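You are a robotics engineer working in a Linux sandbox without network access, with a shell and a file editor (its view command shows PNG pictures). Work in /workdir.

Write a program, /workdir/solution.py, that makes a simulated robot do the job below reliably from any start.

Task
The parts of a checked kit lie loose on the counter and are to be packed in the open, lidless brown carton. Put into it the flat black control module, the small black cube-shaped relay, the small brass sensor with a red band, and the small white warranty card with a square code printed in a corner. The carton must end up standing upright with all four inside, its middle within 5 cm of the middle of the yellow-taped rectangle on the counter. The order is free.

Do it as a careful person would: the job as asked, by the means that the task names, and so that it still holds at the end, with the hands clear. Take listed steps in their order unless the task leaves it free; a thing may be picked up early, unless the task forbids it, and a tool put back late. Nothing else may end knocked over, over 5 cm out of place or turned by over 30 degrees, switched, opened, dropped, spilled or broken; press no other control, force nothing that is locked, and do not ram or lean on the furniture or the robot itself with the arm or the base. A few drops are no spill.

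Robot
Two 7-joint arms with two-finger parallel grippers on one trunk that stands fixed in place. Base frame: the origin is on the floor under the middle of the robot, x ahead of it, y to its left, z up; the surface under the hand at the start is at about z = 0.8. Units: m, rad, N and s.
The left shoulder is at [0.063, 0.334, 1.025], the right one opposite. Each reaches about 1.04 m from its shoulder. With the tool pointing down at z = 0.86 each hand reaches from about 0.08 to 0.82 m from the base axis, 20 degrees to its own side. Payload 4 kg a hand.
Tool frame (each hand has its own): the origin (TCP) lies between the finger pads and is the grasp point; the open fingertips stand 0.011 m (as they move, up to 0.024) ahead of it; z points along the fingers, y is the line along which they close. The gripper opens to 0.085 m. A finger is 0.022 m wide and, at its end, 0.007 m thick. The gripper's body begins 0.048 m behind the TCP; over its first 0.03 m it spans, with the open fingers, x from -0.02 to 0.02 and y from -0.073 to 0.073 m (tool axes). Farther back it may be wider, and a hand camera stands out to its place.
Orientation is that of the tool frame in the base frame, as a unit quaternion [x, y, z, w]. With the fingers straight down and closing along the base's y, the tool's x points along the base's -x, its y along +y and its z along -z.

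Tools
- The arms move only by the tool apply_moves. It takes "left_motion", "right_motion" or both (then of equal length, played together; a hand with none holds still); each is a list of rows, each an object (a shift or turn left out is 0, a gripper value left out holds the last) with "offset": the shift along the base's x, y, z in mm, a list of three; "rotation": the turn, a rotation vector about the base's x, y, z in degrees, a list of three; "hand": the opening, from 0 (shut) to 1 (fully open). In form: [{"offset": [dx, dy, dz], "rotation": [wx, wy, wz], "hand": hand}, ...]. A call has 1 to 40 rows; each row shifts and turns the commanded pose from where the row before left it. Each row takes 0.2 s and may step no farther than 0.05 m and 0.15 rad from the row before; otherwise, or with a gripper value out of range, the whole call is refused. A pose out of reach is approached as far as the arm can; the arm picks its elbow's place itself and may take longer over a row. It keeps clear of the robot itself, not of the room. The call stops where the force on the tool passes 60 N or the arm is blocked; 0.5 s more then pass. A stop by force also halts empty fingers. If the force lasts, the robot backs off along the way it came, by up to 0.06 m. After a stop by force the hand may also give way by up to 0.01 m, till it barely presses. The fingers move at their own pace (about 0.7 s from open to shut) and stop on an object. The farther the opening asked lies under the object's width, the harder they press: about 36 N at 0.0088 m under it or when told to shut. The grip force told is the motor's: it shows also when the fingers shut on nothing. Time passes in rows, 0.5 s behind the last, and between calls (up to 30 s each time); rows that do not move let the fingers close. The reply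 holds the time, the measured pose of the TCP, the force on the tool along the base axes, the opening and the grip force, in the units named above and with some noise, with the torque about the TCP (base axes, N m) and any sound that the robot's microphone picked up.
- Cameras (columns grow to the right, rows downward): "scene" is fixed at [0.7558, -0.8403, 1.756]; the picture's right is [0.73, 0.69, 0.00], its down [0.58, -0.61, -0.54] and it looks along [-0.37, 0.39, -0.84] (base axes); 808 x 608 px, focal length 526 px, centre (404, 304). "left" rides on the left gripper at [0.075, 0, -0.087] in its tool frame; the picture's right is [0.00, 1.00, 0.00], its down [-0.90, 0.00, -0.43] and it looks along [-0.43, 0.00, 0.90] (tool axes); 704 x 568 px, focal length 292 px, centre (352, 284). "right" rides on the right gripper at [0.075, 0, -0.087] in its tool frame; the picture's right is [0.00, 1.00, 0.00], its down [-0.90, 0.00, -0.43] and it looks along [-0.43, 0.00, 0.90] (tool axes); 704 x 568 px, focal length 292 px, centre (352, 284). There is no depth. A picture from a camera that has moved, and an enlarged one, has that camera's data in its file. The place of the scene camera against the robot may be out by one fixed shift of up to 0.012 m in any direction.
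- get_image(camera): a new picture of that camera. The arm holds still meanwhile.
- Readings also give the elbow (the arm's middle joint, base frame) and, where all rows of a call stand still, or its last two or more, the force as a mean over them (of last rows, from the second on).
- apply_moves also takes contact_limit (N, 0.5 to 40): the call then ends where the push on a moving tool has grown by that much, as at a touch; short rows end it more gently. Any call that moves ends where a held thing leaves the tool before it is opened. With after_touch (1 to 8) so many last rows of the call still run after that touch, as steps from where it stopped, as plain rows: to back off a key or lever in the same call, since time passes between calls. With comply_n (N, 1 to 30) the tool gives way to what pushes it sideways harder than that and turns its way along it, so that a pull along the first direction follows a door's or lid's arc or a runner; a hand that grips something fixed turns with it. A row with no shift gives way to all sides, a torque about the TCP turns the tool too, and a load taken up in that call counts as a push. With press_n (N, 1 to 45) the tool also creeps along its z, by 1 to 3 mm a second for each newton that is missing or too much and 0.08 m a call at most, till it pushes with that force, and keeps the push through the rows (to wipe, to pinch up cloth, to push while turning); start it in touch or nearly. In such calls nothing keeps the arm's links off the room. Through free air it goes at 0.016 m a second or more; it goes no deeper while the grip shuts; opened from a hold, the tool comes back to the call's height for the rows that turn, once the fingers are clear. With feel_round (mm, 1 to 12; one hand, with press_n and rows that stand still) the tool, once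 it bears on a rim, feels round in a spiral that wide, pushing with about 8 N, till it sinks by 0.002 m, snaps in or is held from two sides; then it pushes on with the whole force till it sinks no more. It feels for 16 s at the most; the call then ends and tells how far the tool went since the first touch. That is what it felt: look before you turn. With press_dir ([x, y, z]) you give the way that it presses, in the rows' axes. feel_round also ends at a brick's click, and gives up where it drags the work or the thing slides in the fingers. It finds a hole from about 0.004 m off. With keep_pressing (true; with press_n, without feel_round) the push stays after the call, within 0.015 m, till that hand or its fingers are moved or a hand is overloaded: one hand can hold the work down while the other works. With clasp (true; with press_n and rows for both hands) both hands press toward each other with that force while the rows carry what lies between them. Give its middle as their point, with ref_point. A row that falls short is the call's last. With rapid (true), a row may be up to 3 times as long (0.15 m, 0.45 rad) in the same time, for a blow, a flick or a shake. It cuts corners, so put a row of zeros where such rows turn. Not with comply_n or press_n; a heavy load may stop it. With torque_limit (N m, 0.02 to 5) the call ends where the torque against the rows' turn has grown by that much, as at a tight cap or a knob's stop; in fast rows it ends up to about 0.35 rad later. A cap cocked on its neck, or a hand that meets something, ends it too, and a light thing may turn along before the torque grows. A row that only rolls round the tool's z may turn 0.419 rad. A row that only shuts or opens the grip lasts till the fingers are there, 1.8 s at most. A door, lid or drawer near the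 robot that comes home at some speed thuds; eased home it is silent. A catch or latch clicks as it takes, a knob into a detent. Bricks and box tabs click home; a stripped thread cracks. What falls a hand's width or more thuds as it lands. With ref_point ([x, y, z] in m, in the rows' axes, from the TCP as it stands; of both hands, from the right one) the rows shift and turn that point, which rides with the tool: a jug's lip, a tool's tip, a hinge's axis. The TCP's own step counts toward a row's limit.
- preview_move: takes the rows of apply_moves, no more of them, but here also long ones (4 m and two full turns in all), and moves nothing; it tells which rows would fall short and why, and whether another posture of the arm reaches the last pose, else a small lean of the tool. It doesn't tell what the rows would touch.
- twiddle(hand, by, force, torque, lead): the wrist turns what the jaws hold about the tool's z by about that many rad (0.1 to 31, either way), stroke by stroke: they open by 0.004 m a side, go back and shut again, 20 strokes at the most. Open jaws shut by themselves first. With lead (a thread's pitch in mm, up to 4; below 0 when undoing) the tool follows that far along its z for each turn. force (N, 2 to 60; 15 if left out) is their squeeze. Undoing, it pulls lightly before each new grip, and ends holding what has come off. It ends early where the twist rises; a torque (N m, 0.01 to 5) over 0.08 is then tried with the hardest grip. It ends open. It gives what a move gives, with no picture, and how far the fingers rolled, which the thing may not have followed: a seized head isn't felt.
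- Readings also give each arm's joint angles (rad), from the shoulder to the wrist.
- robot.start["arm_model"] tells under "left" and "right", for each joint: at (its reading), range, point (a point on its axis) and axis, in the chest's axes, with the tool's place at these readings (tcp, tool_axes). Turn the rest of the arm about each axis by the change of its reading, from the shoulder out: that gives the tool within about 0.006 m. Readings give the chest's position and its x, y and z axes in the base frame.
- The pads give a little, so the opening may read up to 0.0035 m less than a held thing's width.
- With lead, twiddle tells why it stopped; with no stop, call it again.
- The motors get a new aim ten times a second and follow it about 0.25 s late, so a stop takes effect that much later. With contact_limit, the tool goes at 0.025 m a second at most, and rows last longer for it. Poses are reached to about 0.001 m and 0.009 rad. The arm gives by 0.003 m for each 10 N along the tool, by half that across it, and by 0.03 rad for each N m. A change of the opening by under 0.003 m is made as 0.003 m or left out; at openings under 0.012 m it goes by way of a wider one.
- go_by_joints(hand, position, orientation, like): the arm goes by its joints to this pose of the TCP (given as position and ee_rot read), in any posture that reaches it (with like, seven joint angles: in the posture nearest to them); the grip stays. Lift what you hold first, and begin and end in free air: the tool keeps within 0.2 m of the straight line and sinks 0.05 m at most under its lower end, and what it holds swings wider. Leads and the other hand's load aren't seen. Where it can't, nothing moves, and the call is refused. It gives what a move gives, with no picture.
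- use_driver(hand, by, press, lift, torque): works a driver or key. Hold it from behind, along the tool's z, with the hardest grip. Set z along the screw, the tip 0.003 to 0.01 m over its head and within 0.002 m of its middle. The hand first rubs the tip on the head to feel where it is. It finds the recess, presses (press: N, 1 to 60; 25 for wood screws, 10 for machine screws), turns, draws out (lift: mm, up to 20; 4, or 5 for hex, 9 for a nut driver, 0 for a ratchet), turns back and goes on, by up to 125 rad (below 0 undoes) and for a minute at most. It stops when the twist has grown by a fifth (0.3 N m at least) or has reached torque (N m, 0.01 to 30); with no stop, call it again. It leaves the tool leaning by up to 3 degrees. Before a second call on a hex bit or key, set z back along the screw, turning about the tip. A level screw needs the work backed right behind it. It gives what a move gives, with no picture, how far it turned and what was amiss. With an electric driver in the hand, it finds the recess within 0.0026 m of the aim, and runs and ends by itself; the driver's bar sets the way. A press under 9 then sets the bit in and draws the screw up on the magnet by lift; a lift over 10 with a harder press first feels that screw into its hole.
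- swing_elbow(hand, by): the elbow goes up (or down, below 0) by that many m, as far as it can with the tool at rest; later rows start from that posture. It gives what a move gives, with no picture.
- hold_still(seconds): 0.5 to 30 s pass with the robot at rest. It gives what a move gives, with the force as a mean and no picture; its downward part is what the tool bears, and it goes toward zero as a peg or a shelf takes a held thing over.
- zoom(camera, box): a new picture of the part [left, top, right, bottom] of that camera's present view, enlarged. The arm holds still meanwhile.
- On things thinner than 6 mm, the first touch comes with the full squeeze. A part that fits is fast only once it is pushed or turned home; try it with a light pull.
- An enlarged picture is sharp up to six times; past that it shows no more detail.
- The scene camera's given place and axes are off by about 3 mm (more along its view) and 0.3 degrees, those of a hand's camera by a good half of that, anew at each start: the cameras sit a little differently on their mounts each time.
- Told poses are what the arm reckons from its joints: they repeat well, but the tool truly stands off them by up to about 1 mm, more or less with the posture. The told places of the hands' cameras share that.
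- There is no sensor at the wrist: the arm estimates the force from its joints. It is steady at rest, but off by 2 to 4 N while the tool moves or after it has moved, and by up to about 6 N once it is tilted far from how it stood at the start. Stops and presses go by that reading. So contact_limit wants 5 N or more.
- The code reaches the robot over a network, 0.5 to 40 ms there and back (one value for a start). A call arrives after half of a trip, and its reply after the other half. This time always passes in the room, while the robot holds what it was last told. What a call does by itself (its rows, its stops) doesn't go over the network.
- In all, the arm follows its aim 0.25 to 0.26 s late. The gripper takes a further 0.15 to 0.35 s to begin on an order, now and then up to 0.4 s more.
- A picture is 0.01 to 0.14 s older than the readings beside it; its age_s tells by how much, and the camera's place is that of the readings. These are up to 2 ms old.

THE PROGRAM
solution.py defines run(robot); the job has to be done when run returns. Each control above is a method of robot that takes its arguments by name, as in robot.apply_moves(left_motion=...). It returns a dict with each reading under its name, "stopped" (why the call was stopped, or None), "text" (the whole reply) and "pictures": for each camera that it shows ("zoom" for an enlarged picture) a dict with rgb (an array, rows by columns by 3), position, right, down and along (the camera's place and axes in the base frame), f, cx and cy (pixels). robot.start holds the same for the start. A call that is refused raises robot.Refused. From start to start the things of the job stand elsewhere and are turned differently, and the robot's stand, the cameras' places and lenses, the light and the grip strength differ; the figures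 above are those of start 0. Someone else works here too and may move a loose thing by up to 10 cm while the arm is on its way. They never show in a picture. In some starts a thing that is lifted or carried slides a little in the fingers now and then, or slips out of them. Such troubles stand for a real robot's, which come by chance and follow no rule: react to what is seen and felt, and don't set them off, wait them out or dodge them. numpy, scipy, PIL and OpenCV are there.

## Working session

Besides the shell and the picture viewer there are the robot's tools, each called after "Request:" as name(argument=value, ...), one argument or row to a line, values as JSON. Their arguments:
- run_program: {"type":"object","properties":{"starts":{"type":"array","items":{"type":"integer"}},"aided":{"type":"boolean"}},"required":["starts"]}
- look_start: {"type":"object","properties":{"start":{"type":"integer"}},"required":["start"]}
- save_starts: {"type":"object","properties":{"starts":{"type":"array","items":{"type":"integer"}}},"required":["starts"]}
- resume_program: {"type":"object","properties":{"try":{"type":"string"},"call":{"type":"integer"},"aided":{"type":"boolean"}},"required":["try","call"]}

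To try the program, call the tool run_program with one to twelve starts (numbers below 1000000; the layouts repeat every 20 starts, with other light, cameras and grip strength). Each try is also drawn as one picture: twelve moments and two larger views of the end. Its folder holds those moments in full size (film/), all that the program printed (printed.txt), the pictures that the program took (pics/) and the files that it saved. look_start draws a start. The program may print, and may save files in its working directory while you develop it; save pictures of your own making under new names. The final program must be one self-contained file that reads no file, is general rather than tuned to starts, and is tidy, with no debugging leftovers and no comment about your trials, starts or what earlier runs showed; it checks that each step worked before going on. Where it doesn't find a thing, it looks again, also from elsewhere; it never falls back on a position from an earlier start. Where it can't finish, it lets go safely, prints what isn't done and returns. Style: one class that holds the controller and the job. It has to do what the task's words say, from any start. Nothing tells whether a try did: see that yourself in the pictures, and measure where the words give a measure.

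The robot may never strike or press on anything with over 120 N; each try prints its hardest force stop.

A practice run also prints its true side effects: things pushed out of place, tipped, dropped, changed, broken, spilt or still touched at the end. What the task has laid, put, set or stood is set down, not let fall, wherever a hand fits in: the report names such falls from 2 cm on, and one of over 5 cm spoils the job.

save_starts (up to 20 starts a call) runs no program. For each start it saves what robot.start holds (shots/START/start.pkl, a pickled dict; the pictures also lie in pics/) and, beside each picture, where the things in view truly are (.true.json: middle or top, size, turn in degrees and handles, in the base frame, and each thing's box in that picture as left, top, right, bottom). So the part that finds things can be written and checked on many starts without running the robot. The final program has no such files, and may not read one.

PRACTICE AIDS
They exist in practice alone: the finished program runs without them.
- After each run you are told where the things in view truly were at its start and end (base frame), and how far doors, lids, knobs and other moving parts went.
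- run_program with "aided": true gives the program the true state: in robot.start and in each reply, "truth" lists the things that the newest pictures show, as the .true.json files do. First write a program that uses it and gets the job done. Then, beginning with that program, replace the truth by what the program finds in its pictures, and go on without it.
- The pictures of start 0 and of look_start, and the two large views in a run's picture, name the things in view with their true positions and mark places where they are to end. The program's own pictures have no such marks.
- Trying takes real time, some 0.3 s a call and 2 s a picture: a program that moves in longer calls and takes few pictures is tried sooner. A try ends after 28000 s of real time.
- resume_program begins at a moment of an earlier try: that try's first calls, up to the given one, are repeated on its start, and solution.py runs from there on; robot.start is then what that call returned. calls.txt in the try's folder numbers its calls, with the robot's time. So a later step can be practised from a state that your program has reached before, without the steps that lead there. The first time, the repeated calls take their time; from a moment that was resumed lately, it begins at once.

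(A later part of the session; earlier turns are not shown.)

```bash
cd /workdir; cat dev/sol.py
```

```text
"""Packs the kit into the carton and stands the carton in the taped rectangle.

The right arm does the work and its camera does the looking. A thing's place is (x, y, yaw). A tool pose is
(x, y, z, yaw, lean x, lean y): fingers straight down, turned by yaw, then tilted toward the lean vector by its length.
"""
from collections import Counter, namedtuple
from itertools import product

import cv2
import numpy as np
from scipy import ndimage
from scipy.spatial.transform import Rotation

TOP = 0.8          # height of the counter
FLOOR = 0.004      # thickness of the carton's floor
WALL = 0.003       # thickness of the carton's walls
OPEN = 0.085       # widest opening of the jaws
CARRY = 0.945      # tool height at which a held part clears the carton
ROOM = 0.007       # clearance wanted around the hand
HOVER = 0.045      # distance from which a part is seen once more before it is taken
MARGIN = 0.016     # how much wider than a part the jaws come down
RELEASE = 0.011    # how far the jaws open to let go in the carton
EDGE = -0.011      # the counter's edge, from the middle of the rule that runs along it
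OVERHANG = 0.031   # how far the card is slid over that edge
PRESS_AT = 0.015   # how far behind the card's middle the fingertips press on it
TRIES = 6          # attempts at each step
WORK_AREA = (0.2, -0.85), (0.88, 0.2)
PARTS = ('sensor', 'relay', 'module')

Shape = namedtuple('Shape', 'size plane least terms')
Thing = namedtuple('Thing', 'shape place base score')
View = namedtuple('View', 'camera rgb clear')
Load = namedtuple('Load', 'name points yaw least')


class Setback(Exception):
    """A step did not work out."""


def unit(angle):
    return np.array([np.cos(angle), np.sin(angle)])


def wrap(angle, period=2 * np.pi):
    return (angle + period / 2) % period - period / 2


def ramp(value, low, high):
    return np.clip((value - low) / (high - low), 0, 1)


def to_base(place, x, y):
    """Base coordinates of a point given in a thing's own frame."""
    c, s = unit(place[2])
    return place[0] + c * x - s * y, place[1] + s * x + c * y


def to_own(place, x, y):
    """A thing's own coordinates of a point given in the base frame."""
    c, s = unit(place[2])
    return c * (x - place[0]) + s * (y - place[1]), c * (y - place[1]) - s * (x - place[0])


def outside(thing, x, y):
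    """How far points lie outside a thing's footprint; below zero within it."""
    u, v = to_own(thing.place, x, y)
    if thing.shape is TUB:
        return np.hypot(u, v) - TUB.size[0] / 2
    du, dv = np.abs(u) - thing.shape.size[0] / 2, np.abs(v) - thing.shape.size[1] / 2
    return np.hypot(np.maximum(du, 0), np.maximum(dv, 0)) + np.minimum(np.maximum(du, dv), 0)


def around(thing, distance):
    """The area that reaches so far from a thing's middle, as two corners."""
    return thing.place[:2] - distance, thing.place[:2] + distance


def apart(thing, other):
    return np.hypot(*(thing.place - other.place)[:2])


def top_of(thing):
    return thing.base + thing.shape.size[2]


def clearance(beside, above):
    """The least distance from a solid of points that lie so far beside it and so far above its top."""
    return (np.hypot(np.maximum(beside, 0), np.maximum(above, 0)) + np.minimum(np.maximum(beside, above), 0)).min()


def tool_axes(pose):
    tilt, turn = Rotation.from_rotvec([pose[5], -pose[4], 0]), Rotation.from_rotvec([0, 0, pose[3]])
    return (tilt * turn).as_matrix() * [-1, 1, -1]


def raised(pose, height):
    return pose + [0, 0, height, 0, 0, 0]


def loft(*sections):
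    """Points that fill a solid given by cross-sections (z, x0, x1, y0, y1; mm)."""
    points = []
    for a, b in zip(sections, sections[1:]):
        for z, x0, x1, y0, y1 in np.linspace(a, b, 2 + int(abs(b[0] - a[0]) / 6)):
            points += product(np.linspace(x0, x1, 2 + int((x1 - x0) / 8)),
                              np.linspace(y0, y1, 2 + int((y1 - y0) / 8)), [z])
    return np.array(points) / 1000


def points_of(thing):
    """Points that fill a thing's bounding box, in the base frame."""
    x, y, z = np.multiply(thing.shape.size, (500, 500, 1000))
    points = loft((0, -x, x, -y, y), (z, -x, x, -y, y))
    return np.c_[(*to_base(thing.place, points[:, 0], points[:, 1]), points[:, 2] + thing.base)]


def tip_reach(gap):
    """How far the fingertips stand ahead of the tool's origin."""
    return np.interp(gap, [0, 0.02, 0.035, 0.051, 0.07, OPEN], [0.0245, 0.0243, 0.023, 0.0203, 0.016, 0.0115])


def jaws(gap):
    """The pads, links and palm of the gripper, each as points in the tool frame."""
    g, tip = gap * 500, tip_reach(gap) * 1000
    knuckle, span = np.interp(g, [0, 21, 42], [-63, -74, -88]), np.interp(g, [0, 21, 42], [62, 68, 69])
    pad = loft((tip, -11, 11, g, g + 7), (tip - 6, -11, 11, g, g + 13), (tip - 39, -11, 11, g, g + 13))
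    links = loft((tip - 39, -14, 14, g, g + 32), (knuckle, -20, 20, 10, span), (-100, -20, 20, 10, 45))
    palm = loft((-56, -20, 20, -35, 35), (-100, -20, 20, -45, 45))
    return [pad, links, pad * [1, -1, 1], links * [1, -1, 1], palm]


def hand_points(gap):
    """The whole hand with its cameras, as points in the tool frame."""
    return np.vstack(jaws(gap) + [loft((-83, -55, 98, -22, 22), (-120, -55, 98, -22, 22)),
                                  loft((-100, -38, 38, -42, 42), (-137, -42, 77, -45, 45))])


def term(cue, *boxes):
    """A cue that is expected on boxes (x0, x1, y0, y1; mm, own frame), as its name and sample points."""
    points = []
    for x0, x1, y0, y1 in boxes:
        most = 24 if x0 == x1 or y0 == y1 else 6
        counts = [int(min(most, 1 + span / 2)) for span in (x1 - x0, y1 - y0)]
        points += product(np.linspace(x0, x1, counts[0]), np.linspace(y0, y1, counts[1]))
    return cue, np.array(points) / 1000


def ring(cue, radius, start=0, end=360):
    return cue, unit(np.radians(np.linspace(start, end, 24))).T * radius / 1000


def outline(x0, x1, y0, y1):
    """The four straight edges of a rectangle."""
    return ([term('edge x', (x, x, y0 + 2, y1 - 2)) for x in (x0, x1)]
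            + [term('edge y', (x0 + 2, x1 - 2, y, y)) for y in (y0, y1)])


def sides(cue, x, y, width):
    """A cue along each side of a centred rectangle with half sizes x and y, in a band that reaches inward."""
    return [term(cue, box) for box in ((-x, width - x, -y, y), (x - width, x, -y, y),
                                       (-x, x, -y, width - y), (-x, x, y - width, y))]


def black_block(length, width, height, least):
    x, y = length / 2, width / 2
    return Shape((length / 1000, width / 1000, height / 1000), height / 1000, least,
                 outline(-x, x, -y, y) + [term('black', (3 - x, x - 3, 3 - y, y - 3))])


# The ways each thing can lie: its size, the height at which it is matched, the least score and what it looks like.
TUB = Shape((0.076, 0.076, 0.087), 0.086, 0.55,
            [ring('edge y' if a % 180 else 'edge x', 37, a - 20, a + 20) for a in range(0, 360, 90)]
            + [ring('white', 35.5), ring('not red', 30)])
SHAPES = {
    'carton': [Shape((0.2, 0.13, 0.088), 0.088, 0.62, outline(-99.5, 99.5, -64.5, 64.5) + sides('brown', 95, 60, 8))],
    'tape': [Shape((0.25, 0.18, 0.0), 0.0, 0.6, sides('brass', 123, 88, 8) + outline(-125, 125, -90, 90))],
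    'rule': [Shape((0.022, 0.4, 0.0), 0.0, 0.5,
                   [term('edge x', (x, x, -200, 200)) for x in (-11, 11)]
                   + [term('teal', (-8, 8, -200, 200)), term('black', (15, 25, -200, 200))])],
    'tub': [TUB],
    'card': [Shape((0.105, 0.075, 0.001), 0.0, 0.62,
                   outline(-52.5, 52.5, -37.5, 37.5) + [term('white', (-48, 48, -33, 33))]
                   + sides('not white', 60, 45, 3))],
    'module': [black_block(88, 70, 26, 0.58), black_block(88, 26, 70, 0.7), black_block(70, 26, 88, 0.7)],
    'relay': [Shape((0.028, 0.037, 0.026), 0.026, 0.58,
                    outline(-14, 14, -18.5, 7) + [term('black', (-11, 11, -16, 4)), term('brass', (-6, 6, 10, 16))])],
    'sensor': [Shape((0.021, 0.044, 0.018), 0.01, 0.58,
                     [term('red', (-5, 5, 4, 11)), term('not red', (-14, -11, 4, 12), (11, 14, 4, 12)),
                      term('not red', (-6, 6, 17, 22)), term('not red', (-7, 7, -8, -2)),
                      term('brass', (-8, 8, -4, -1)), term('brass', (-3, 3, -20, -8)),
                      term('not brass', (-9, -4, 17, 23), (4, 9, 17, 23)),
                      term('edge x', (-7.5, -7.5, 4, 10), (7.5, 7.5, 4, 10)),
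                      term('edge x', (-5, -5, -20, -8), (5, 5, -20, -8)),
                      term('edge x', (-1.5, -1.5, 16, 21), (1.5, 1.5, 16, 21)),
                      term('edge y', (-10, -7, -6, -6), (7, 10, -6, -6), (-2, 2, -22, -22))])],
}

# Where each part is held along its own y, and where it goes: along and across the carton from its middle.
HOLD = {'sensor': -0.003, 'relay': -0.004, 'module': 0.0}
SLOT = {'sensor': (0.055, -0.028), 'relay': (0.055, 0.028), 'module': (-0.025, -0.007), 'card': (-0.02, -0.02)}


class Grid:
    """Square cells over a part of the counter."""

    def __init__(self, low, high, cell):
        self.low, self.cell = np.array(low, float), cell
        self.x, self.y = np.meshgrid(np.arange(low[0], high[0], cell, dtype=np.float32),
                                     np.arange(low[1], high[1], cell, dtype=np.float32), indexing='ij')

    def read(self, values, x, y):
        return ndimage.map_coordinates(values, (np.array([x, y]) - self.low[:, None]) / self.cell,
                                       order=1, mode='nearest')


class Packer:
    """The controller and the job."""

    def __init__(self, robot):
        self.robot = robot
        self.now = robot.start
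        arm = robot.start['arm_model']['right']
        joints = np.array(arm['point'])
        self.shoulder = joints[1] + robot.start['chest position']
        self.hand_length = np.linalg.norm(arm['tcp'] - joints[5])
        self.reach = np.linalg.norm(joints[3] - joints[1]) + np.linalg.norm(joints[5] - joints[3]) - 0.02
        self.camera_shift = np.zeros(3)
        self.counter_colour = np.ones(3, np.float32)
        self.things = {}
        self.packed = set()
        self.clutter = None
        self.load = None

    # ------------------------------------------------------------------ moving

    def azimuth(self, point):
        return np.arctan2(point[1] - self.shoulder[1], point[0] - self.shoulder[0])

    def pose(self):
        """The measured tool pose, with the yaw unwound by the last joint."""
        position = self.now['right_position']
        _, y, z = Rotation.from_quat(self.now['right_ee_rot']).as_matrix().T
        flat = max(np.hypot(z[0], z[1]), 1e-9)
        lean = z[:2] / flat * np.arctan2(flat, -z[2])
        y = Rotation.from_rotvec([-lean[1], lean[0], 0]).apply(y)
        rough = self.azimuth(position) + np.pi + self.now['right_joint angles'][6]
        return np.array([*position, rough + wrap(np.arctan2(-y[0], y[1]) - rough), *lean])

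    def twist(self, point, yaw):
        """How far a yaw turns the last joint from the middle of its range."""
        return yaw - self.azimuth(point) - np.pi + 0.2

    def handy(self, point, yaw, period=np.pi):
        """The yaw, give or take whole periods, that leaves the last joint the most room."""
        twist = self.twist(point, yaw)
        return yaw - twist + wrap(twist, period)

    def in_reach(self, pose):
        return 0.27 < np.linalg.norm(pose[:3] - self.hand_length * tool_axes(pose)[:, 2] - self.shoulder) < self.reach

    def reachable(self, point, yaw, lean=(0, 0)):
        """A pose at the point, leaning outward or inward no more than it takes to bring it in reach."""
        outward = unit(self.azimuth(point))
        poses = (np.array([*point, yaw, *(lean + sign * extra * outward)])
                 for extra in np.arange(0, 0.7, 0.01) for sign in (1, -1))
        return next(filter(self.in_reach, poses), np.array([*point, yaw, *lean]))

    def move(self, *poses, step=0.04, turn=0.12, gap=None, **options):
        """Goes through the poses in straight lines; returns why it was stopped, if it was."""
        path = [self.pose()]
        for goal in poses:
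            change = goal - path[-1]
            size = max(np.linalg.norm(change[:3]) / step, (abs(change[3]) + np.linalg.norm(change[4:])) / turn)
            path += list(np.linspace(path[-1], goal, int(size) + 2)[1:])
        rows = [{'offset': (1000 * (b - a)[:3]).tolist(),
                 'rotation': Rotation.from_matrix(tool_axes(b) @ tool_axes(a).T).as_rotvec(degrees=True).tolist()}
                for a, b in zip(path, path[1:])]
        if gap is not None:
            rows[0]['hand'] = float(min(gap / OPEN, 1))
        if not options:
            rows += [{}, {}]
        for first in range(0, len(rows), 40):
            self.now = self.robot.apply_moves(right_motion=rows[first:first + 40], **options)
            if self.now['stopped']:
                break
        return self.now['stopped']

    def go(self, *poses, **options):
        """A move that has to arrive, with whatever is held still in the jaws."""
        stopped = self.move(*poses, **options)
        self.check_hold()
        if stopped or np.linalg.norm((self.pose() - poses[-1])[:3]) > 0.01:
            raise Setback(f'the hand did not arrive ({stopped})')

    def travel(self, pose, gap=None):
        """Goes to a pose above the things on the counter, straight up at first if the hand is low."""
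        here = self.pose()
        way = [self.reachable((*here[:2], CARRY), here[3], here[4:])] if here[2] < CARRY - 0.015 else []
        self.go(*way, pose, gap=gap, step=0.04 if self.load is None else 0.03)

    def touch_down(self, pose, slow=0.02):
        """Lowers the hand toward a pose till it touches; returns the height that was left to go."""
        if self.pose()[2] < pose[2] + slow or not self.move(raised(pose, slow), step=0.005, contact_limit=8):
            self.move(pose, step=0.002, contact_limit=5)
        return self.pose()[2] - pose[2]

    def grip(self, gap):
        self.now = self.robot.apply_moves(right_motion=[{'hand': float(min(gap / OPEN, 1))}])
        return self.now['right_finger_gap']

    def take(self, name, thing, least, most):
        """Shuts the jaws on a thing whose width lies between two bounds, and notes how it lies in the tool frame."""
        gap = self.grip(0)
        if not least < gap < most:
            self.grip(gap + 0.014)
            raise Setback(f'the jaws shut to {1000 * gap:.1f} mm, which is not the {name}')
        pose = self.pose()
        points = (points_of(thing) - pose[:3]) @ tool_axes(pose)
        self.load = Load(name, points, thing.place[2] - pose[3], min(least, 0.5 * gap))

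    def check_hold(self):
        """Notices a thing that has left the jaws."""
        if self.load is None:
            return
        if self.now['stopped']:
            self.grip(0)
        if self.now['right_finger_gap'] < self.load.least:
< truncated lines 329-645 >
...things), default=1.0)

    def in_the_way(self, name):
        """The things that stand on the counter besides this one."""
        return [other for other in PARTS + ('carton', 'tub') if other != name and other not in self.packed]

    def plan_grasp(self, name):
        """The pose that takes a part with room for the hand, the width there, and whether the carton is too close."""
        thing = self.things[name]
        size = thing.shape.size
        options, hands = [], {}
        for side in (0, 1):
            width = size[side]
            if width > OPEN - 0.01:
                continue
            hands[width] = hand_points(min(width + MARGIN, OPEN))
            pads = np.vstack([jaws(gap)[finger] for gap in (width, min(width + MARGIN, OPEN)) for finger in (0, 2)])
            middle = np.r_[to_base(thing.place, 0, HOLD[name] * (1 - side)), max(size[2] / 2, size[2] - 0.015)]
            for half, swivel, pitch, roll in product(range(-1, 4), (0, -0.3, 0.3) if width < 0.04 else (0,),
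                                                     np.linspace(-0.52, 0.52, 13), np.linspace(-0.26, 0.26, 7)):
                yaw = wrap(thing.place[2] + (1 - side) * np.pi / 2, np.pi) + half * np.pi + swivel
                pose = np.r_[middle + [0, 0, thing.base], yaw, to_base((0, 0, yaw), pitch, roll)]
                axes = tool_axes(pose)
                pose[:3] += axes[:, 2] * min(0, (0.003 - middle[2] - (pads @ axes[2]).min()) / axes[2, 2])
                cost = 0.5 * (width > min(size[:2])) + 1.2 * abs(swivel) + 0.5 * abs(pitch) + 1.5 * abs(roll)
                options.append((cost + 0.03 * abs(self.twist(pose, yaw)), pose, width))

        def swept(pose, width):
            return np.vstack([hands[width] - [0, 0, back] for back in (0, HOVER)]) @ tool_axes(pose).T + pose[:3]

        def penalty(pose, width):
            points = swept(pose, width)
            low = points[points[:, 2] < TOP + 0.03]
            brush = ramp(self.clutter(low[:, 0], low[:, 1]), ROOM, 0).mean() if len(low) else 0
            return 150 * max(0, ROOM - self.room(points, self.in_the_way(name))) + 3 * brush

        pose, width = self.choose(options, penalty)
        return pose, width, self.room(swept(pose, width), ['carton']) < 0.002

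    def plan_place(self):
        """The pose that sets the load down in the carton: near its slot, with little to drop and room for the hand."""
        name, load = self.load.name, self.load.points
        carton = self.things['carton']
        hand = hand_points(self.now['right_finger_gap'] + RELEASE)
        others = self.packed - {name, 'card'}
        flat = name == 'card'
        options = []
        for half, pitch, roll in product(range(-2, 4), (0, -0.17, 0.17, -0.35, 0.35),
                                         np.linspace(-0.8, 0.8, 33) if flat else np.linspace(-0.35, 0.35, 9)):
            yaw = carton.place[2] + (0 if flat else np.pi / 2) + half * np.pi
            if abs(self.twist(carton.place, yaw)) > 2.3:
                continue
            turn = np.r_[yaw, to_base((0, 0, yaw), pitch, roll)]
            held = load @ tool_axes([0, 0, 0, *turn]).T
            middle, lowest = held.mean(axis=0), held[:, 2].min()
            cost = 25 * (middle[2] - lowest) + 0.3 * abs(pitch) + 0.02 * abs(yaw - self.pose()[3])
            for u, v in product(np.linspace(-0.06, 0.06, 25), np.linspace(-0.035, 0.035, 11)):
                pose = np.r_[to_base(carton.place, u, v) - middle[:2], TOP + FLOOR - lowest, turn]
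                options.append((cost + 10 * np.hypot(u - SLOT[name][0], v - SLOT[name][1]), pose))

        def penalty(pose):
            axes = tool_axes(pose)
            x, y, z = (load @ axes.T + pose[:3]).T
            stacked = max([0] + [np.max(top_of(other) - z[outside(other, x, y) < 0.003], initial=0)
                                 for other in map(self.things.get, others)])
            pose[2] += stacked
            points = hand @ axes.T + pose[:3]
            room = min(self.room(points, others) + 0.004, -WALL - 0.005 - outside(carton, x, y).max(),
                       clearance(-WALL - outside(carton, *points[:, :2].T), points[:, 2] - top_of(carton)))
            return 150 * max(0, ROOM - room) + (stacked < 0.01 if flat else stacked > 0)

        return self.choose(options, penalty)[0]

    def spot_away_from(self, name):
        """A free place for the carton nearby that leaves room around a part."""
        carton = self.things['carton']
        loose = np.vstack([points_of(self.things[other]) for other in self.in_the_way('carton') + ['card']
                           if other in self.things and other not in self.packed])

        def merit(place):
            moved = carton._replace(place=place)
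            x, y, _ = points_of(moved).T
            free = min(outside(moved, loose[:, 0], loose[:, 1]).min(), self.clutter(x, y).min(),
                       to_own(self.things['rule'].place, *place[:2])[0] - 0.07)
            return 5 * min(free, 0.015) + min(outside(moved, *self.things[name].place[:2]), 0.09)

        return max((carton.place + np.r_[way * unit(angle), 0] for way in (0.04, 0.07, 0.1, 0.14)
                    for angle in np.linspace(0, 2 * np.pi, 16, endpoint=False)), key=merit)

    # ------------------------------------------------------------------ the job

    def prepare(self):
        """Finds the things of the job and what stands around them."""
        self.park_left_arm()
        views = self.survey(0.5 * np.pi)
        self.balance(views)
        for name in ('carton', 'tape'):
            if not self.find(views, name):
                self.locate(name)
        self.calibrate(views)
        x, y, _ = self.things['tape'].place
        edge = (0.1, y - 0.003), (x, y + 0.003)
        if not (self.find(views, 'rule', edge) or self.find(self.survey(1.5 * np.pi), 'rule', edge)):
            raise Setback("the counter's edge is not to be seen")
        for name in PARTS + ('card', 'tub'):
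            self.find(views, name)
        self.map_clutter(views)

    def pack_part(self, name):
        thing = self.locate(name)
        if outside(self.things['carton'], *thing.place[:2]) < 0:
            self.packed.add(name)
            return
        pose, width, hemmed_in = self.plan_grasp(name)
        if hemmed_in:
            self.carry_carton(self.spot_away_from(name))
            return
        hover = self.reachable(pose[:3] - HOVER * tool_axes(pose)[:, 2], pose[3], pose[4:])
        self.travel(self.reachable((*hover[:2], CARRY), hover[3], hover[4:]), gap=width + MARGIN)
        self.go(hover, step=0.005, contact_limit=10)
        seen = self.confirm(name)
        if not seen:
            raise Setback(f'the {name} is no longer where it was')
        pose[:2] += (seen.place - thing.place)[:2]
        self.move(pose, step=0.005, contact_limit=8)
        if self.pose()[2] > pose[2] + 0.004:
            raise Setback(f'the fingers met something on their way to the {name}')
        self.take(name, seen, width - 0.008, width + 0.004)
        self.go(self.reachable((*pose[:2], CARRY), pose[3], pose[4:]), step=0.02)
        self.put_in_carton()

    def put_in_carton(self):
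        """Brings the load over the carton, makes sure that it is still there, and sets the load down in it."""
        name = self.load.name
        for _ in range(4):
            pose = self.plan_place()
            height = max(CARRY, pose[2] + 0.075) + 0.015
            self.travel(self.reachable((*pose[:2], height), pose[3], pose[4:]))
            if not self.confirm('carton'):
                self.locate('carton')
                continue
            self.go(self.reachable((*pose[:2], height - 0.015), pose[3], pose[4:]))
            left = self.touch_down(raised(pose, -0.002 if name == 'card' else -0.006))
            self.check_hold()
            if left < 0.022:
                if name != 'card':
                    self.move(raised(self.pose(), 0.001 + 0.008 * np.hypot(*pose[4:])))
                self.release(self.now['right_finger_gap'] + RELEASE)
                self.packed.add(name)
                self.go(self.reachable((*pose[:2], height), pose[3], pose[4:]), step=0.015)
                return
        raise Setback(f'the {name} does not go down into the carton')

    def carry_carton(self, goal):
        """Pinches the long wall on the robot's side and sets the carton down at a place, coming from that side."""
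        carton = self.things['carton']
        wall = 0, (carton.shape.size[1] - WALL) / 2
        turn = goal[2] - carton.place[2]
        yaw = self.handy(carton.place, carton.place[2] + turn / 2) - turn / 2
        self.travel(self.reachable((*to_base(carton.place, *wall), 0.97), yaw), gap=0.035)
        seen = self.confirm('carton')
        if not seen:
            raise Setback('the carton is no longer where it was')
        yaw += seen.place[2] - carton.place[2]
        pinch = self.reachable((*to_base(seen.place, *wall), top_of(seen) - 0.03 + tip_reach(0)), yaw)
        if self.touch_down(pinch, slow=0) > 0.004:
            raise Setback("the fingers met something on their way to the carton's wall")
        self.take('carton', seen, 0.001, 0.006)
        end = self.reachable((*to_base(goal, *wall), pinch[2]), yaw + goal[2] - seen.place[2])
        way = np.hypot(*(end - pinch)[:2])
        self.go(raised(pinch, 0.04), step=0.008)
        self.go(raised(end, 0.04) - [min(0.05, way / 4), 0, 0, 0, 0, 0], raised(end, 0.04), step=0.02, turn=0.08)
        self.touch_down(raised(end, -0.006))
        self.check_hold()
        self.release(0.03)
        self.go(self.reachable((*end[:2], 0.97), end[3]), step=0.02)

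    def carton_goal(self):
        """The middle of the rectangle, with the carton's length along the rectangle's."""
        x, y, yaw = self.things['tape'].place
        return np.array([x, y, np.pi / 2 + wrap(yaw - np.pi / 2, np.pi)])

    def slide_card(self, card, along):
        """Presses two fingertips on the card and draws it to the counter's edge, squaring it on the way."""
        rule = self.things['rule'].place
        turn = wrap(card.place[2] - rule[2] - np.pi / 2, np.pi)
        hand = hand_points(0.051)
        options = [(abs(swivel) + 20 * (PRESS_AT - back),
                    np.r_[card.place[:2] + back * unit(rule[2] + turn), TOP + tip_reach(0.051),
                          np.pi + rule[2] + turn + swivel, 0, 0])
                   for back in (PRESS_AT, 0, -0.02) for swivel in (0, -0.4, 0.4, -0.8, 0.8)]
        start, = self.choose(options, lambda pose: 150 * max(0, ROOM - self.room(
            hand @ tool_axes(pose).T + pose[:3], self.in_the_way('card'))))
        self.travel(self.reachable((*start[:2], CARRY), start[3]), gap=0.051)
        self.go(raised(start, 0.07), step=0.005, contact_limit=10)
        seen = self.confirm('card')
        if not seen:
            raise Setback('the card is no longer where it was')
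        start[:2] += (seen.place - card.place)[:2]
        if self.touch_down(raised(start, -0.008)) > 0.014:
            raise Setback('the fingers met something on their way to the card')
        self.now = self.robot.apply_moves(right_motion=[{}] * 3, press_n=8)
        inward = EDGE - OVERHANG + card.shape.size[1] / 2
        end = np.r_[to_base(rule, inward + PRESS_AT, along), self.pose()[2], start[3] - turn, 0, 0]
        self.move(end, step=0.008, turn=0.04, press_n=8)
        self.note('card', card._replace(place=np.r_[to_base(rule, inward, along), rule[2] + np.pi / 2]))
        self.move(raised(self.pose(), 0.01), step=0.005)

    def pack_card(self):
        """Slides the card over the counter's edge, takes it there by its faces and lays it in the carton."""
        rule = self.things['rule'].place
        for _ in range(4):
            card = self.locate('card')
            inward, along = to_own(rule, *card.place[:2])
            overhang = EDGE + card.shape.size[1] / 2 - inward
            turn = wrap(card.place[2] - rule[2] - np.pi / 2, np.pi)
            if overhang > OVERHANG - 0.008 and abs(turn) < 0.12:
                break
            self.slide_card(card, np.clip(along, -0.1, 0.06))
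        else:
            raise Setback("the card does not come to the counter's edge")

        def level(inward, z):
            return np.r_[to_base(rule, inward, along), z, rule[2] + np.pi / 2, np.pi / 2 * unit(rule[2])]

        self.travel(level(EDGE - 0.09, 0.93), gap=0.035)
        self.go(level(EDGE - 0.09, TOP))
        self.go(level(EDGE - 0.03, TOP), step=0.005, contact_limit=8)
        try:
            self.take('card', card, 0.0006, 0.004)
            self.go(level(EDGE - 0.03, TOP + 0.03), step=0.01)
        except Setback:
            self.move(level(EDGE - 0.09, self.pose()[2]), step=0.01)
            raise
        self.go(level(EDGE + 0.12, 0.95), step=0.03)
        self.put_in_carton()

    def to_do(self):
        """What is not done, in the order of doing: the card goes on top, unless it lies where the carton is to go."""
        steps = [name for name in PARTS + ('card',) if name not in self.packed]
        if 'carton' not in self.things or 'tape' not in self.things:
            return steps + ['carton']
        goal = self.things['carton']._replace(place=self.carton_goal())
        if apart(self.things['carton'], goal) > 0.02:
            card = self.things.get('card')
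            waits = 'card' in steps and not (card and outside(goal, *card.place[:2]) < 0.06)
            steps.insert(len(steps) - waits, 'carton')
        return steps

    def attempt(self, action, *arguments):
        """Runs a step; after a setback it says so and gets the hand free and clear."""
        try:
            action(*arguments)
            return True
        except (Setback, self.robot.Refused) as trouble:
            print(f'Setback: {trouble}.')
        try:
            self.let_go()
        except self.robot.Refused as refusal:
            print(f'The hand could not be drawn back: {refusal}')
        return False

    def run(self):
        tries = Counter()
        ready = self.attempt(self.prepare)
        while ready:
            steps = [step for step in self.to_do() if tries[step] < TRIES]
            if not steps:
                break
            step = min((step for step in steps if step in PARTS), key=lambda part: tries[part] // 2, default=steps[0])
            tries[step] += 1
            if step == 'carton':
                self.attempt(self.carry_carton, self.carton_goal())
            elif step == 'card':
                self.attempt(self.pack_card)
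            else:
                self.attempt(self.pack_part, step)
            self.attempt(self.inspect)
        for step in self.to_do():
            print('Not done: the carton is not in the rectangle.' if step == 'carton' else
                  f'Not done: the {step} is not in the carton.')
        if not self.to_do():
            print('All four are in the carton, and it stands in the rectangle.')


def run(robot):
    Packer(robot).run()
```

```bash
cd /workdir; cat dev/dbg.py; ls runs
```

```text
# ---- debug tail
import json as _json
import sys as _sys
import traceback as _tb
_KEY = {'module': 'control module', 'relay': 'relay', 'sensor': 'temperature sensor', 'card': 'warranty card', 'carton': 'open carton', 'tape': 'packing area'}
np.set_printoptions(precision=3, suppress=True, linewidth=220)


class Dbg(Packer):
    def __init__(s, robot):
        super().__init__(robot)
        s.T, s.log, s.out = {}, [], open('dbg.txt', 'w')
        get = robot.get_image
        class R:
            Refused = robot.Refused
            start = robot.start
            apply_moves = staticmethod(robot.apply_moves)
            @staticmethod
            def get_image(**k):
                rep = get(**k)
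                for t in rep.get('truth', []):
                    for n, v in _KEY.items():
                        if t['name'].startswith(v):
                            if n in s.T and n != 'tape' and n not in s.packed and not (s.load and s.load.name == n):
                                d = np.subtract(t['centre'], s.T[n]['centre'])
                                if np.abs(d).max() > 0.002:
                                    s.p('TRUTH', n, 'moved', d)
                            s.T[n] = t
                return rep
        s.robot = R

    def p(s, *a):
        print('%5.1f #%d' % (s.now['time_s'], len(s.log)), *a, file=s.out, flush=True)

    def err(s, n, t):
        if t is None:
            return 'None'
        if n not in s.T:
            return '%s %.2f' % (t.place, t.score)
        T = s.T[n]
        if n == 'card' and 'own_corners' in T:
            c = np.array(T['own_corners']); d = c[1] - c[0] + c[2] - c[3]; q = np.array([*c.mean(0)[:2], np.arctan2(d[1], d[0])])
        else:
            q = np.array([*T.get('centre', T.get('top'))[:2], np.radians(T.get('yaw') or 0)])
        e = t.place - q
        return 'e(%.1f %.1f %.1f) %.2f' % (e[0] * 1e3, e[1] * 1e3, np.degrees(wrap(e[2], 2 * np.pi if n in ('relay', 'sensor') else np.pi)), t.score)

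    def look(s):
        v = super().look()
        tag = [f.name for f in _tb.extract_stack() if f.name not in ('look', 'look_at', 'attempt', 'run', '<module>')][-3:]
        s.log.append({'tag': ' '.join(tag), 'gap': s.now['right_finger_gap'], 'truth': dict(s.T), 'shift': s.camera_shift.tolist(), 'pose': s.pose().tolist(),
                      'load': s.load.name if s.load else None, 'colour': s.counter_colour.tolist(), 'time': s.now['time_s']})
        return v

    def best_fit(s, views, name, shape, area, base):
        t = super().best_fit(views, name, shape, area, base)
        if base == TOP or (t and t.score > 0.4) or name in s.packed:
            s.p('fit', name, SHAPES[name].index(shape) if shape is SHAPES[name][0] else 'alt', 'v%d b%.3f' % (len(views), base), s.err(name, t))
        return t

    def refine(s, views, thing, play=0.005, turn=0.1):
        t = super().refine(views, thing, play, turn)
        if play > 0.006:
            n = [k for k in SHAPES if any(thing.shape is x for x in SHAPES[k])][0]
            s.p('confirm', n, s.err(n, t), 'shift', (t.place - thing.place) * 1e3)
        return t

    def move(s, *poses, **k):
        r = super().move(*poses, **k)
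        e = s.pose() - poses[-1]
        if (r and 'changed by as much' not in r) or (not r and 'press_n' not in k) and (np.abs(e[:3]).max() > 0.004 or np.abs(e[3:]).max() > 0.03):
            s.p('STOP', str(r)[:130], 'err', e, 'at', s.pose(), 'gap', s.now['right_finger_gap'], 'F', s.now['right_contact_force'], '' if r else s.now['right_joint angles'])
        elif r:
            s.p('touch %.1f' % (e[2] * 1e3), 'gap', s.now['right_finger_gap'])
        t = s.now['text']
        for w in ('sound', 'thud', 'heard'):
            if w in t:
                s.p('SOUND', t[max(0, t.index(w) - 30):t.index(w) + 120].replace('\n', ' | '))
                break
        return r

    def take(s, name, *a):
        try:
            super().take(name, *a)
        finally:
            s.p('take', name, s.pose(), 'gap', s.now['right_finger_gap'], s.now['right_gripper_force'])

    def release(s, gap):
        s.p('release', s.load.name, s.pose(), 'gap', s.now['right_finger_gap'], s.T.get(s.load.name, {}).get('centre'))
        super().release(gap)

    def calibrate(s, views):
        super().calibrate(views)
        s.p('calibrated', s.camera_shift * 1e3)

    def inspect(s):
        super().inspect()
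        s.p('packed', sorted(s.packed), {n: (s.T[n]['centre'][2], s.T[n].get('tilt')) for n in s.packed if n in s.T})

    def attempt(s, action, *a):
        if action.__name__ != 'inspect':
            s.p('==', action.__name__, *a)
        r = super().attempt(action, *a)
        if not r:
            s.p('SETBACK')
        return r


def run(robot):
    d = Dbg(robot)
    try:
        d.run()
    finally:
        _json.dump(d.log, open('log.json', 'w'))
002_start0
003_start0
004_start0
005_start1
005_start10
005_start16
005_start19
005_start2
005_start5
005_start8
006_start100
006_start101
006_start110
006_start119
007_start102
007_start103
007_start104
007_start105
007_start106
007_start107
007_start108
007_start109
007_start115
007_start116
007_start117
007_start118
```

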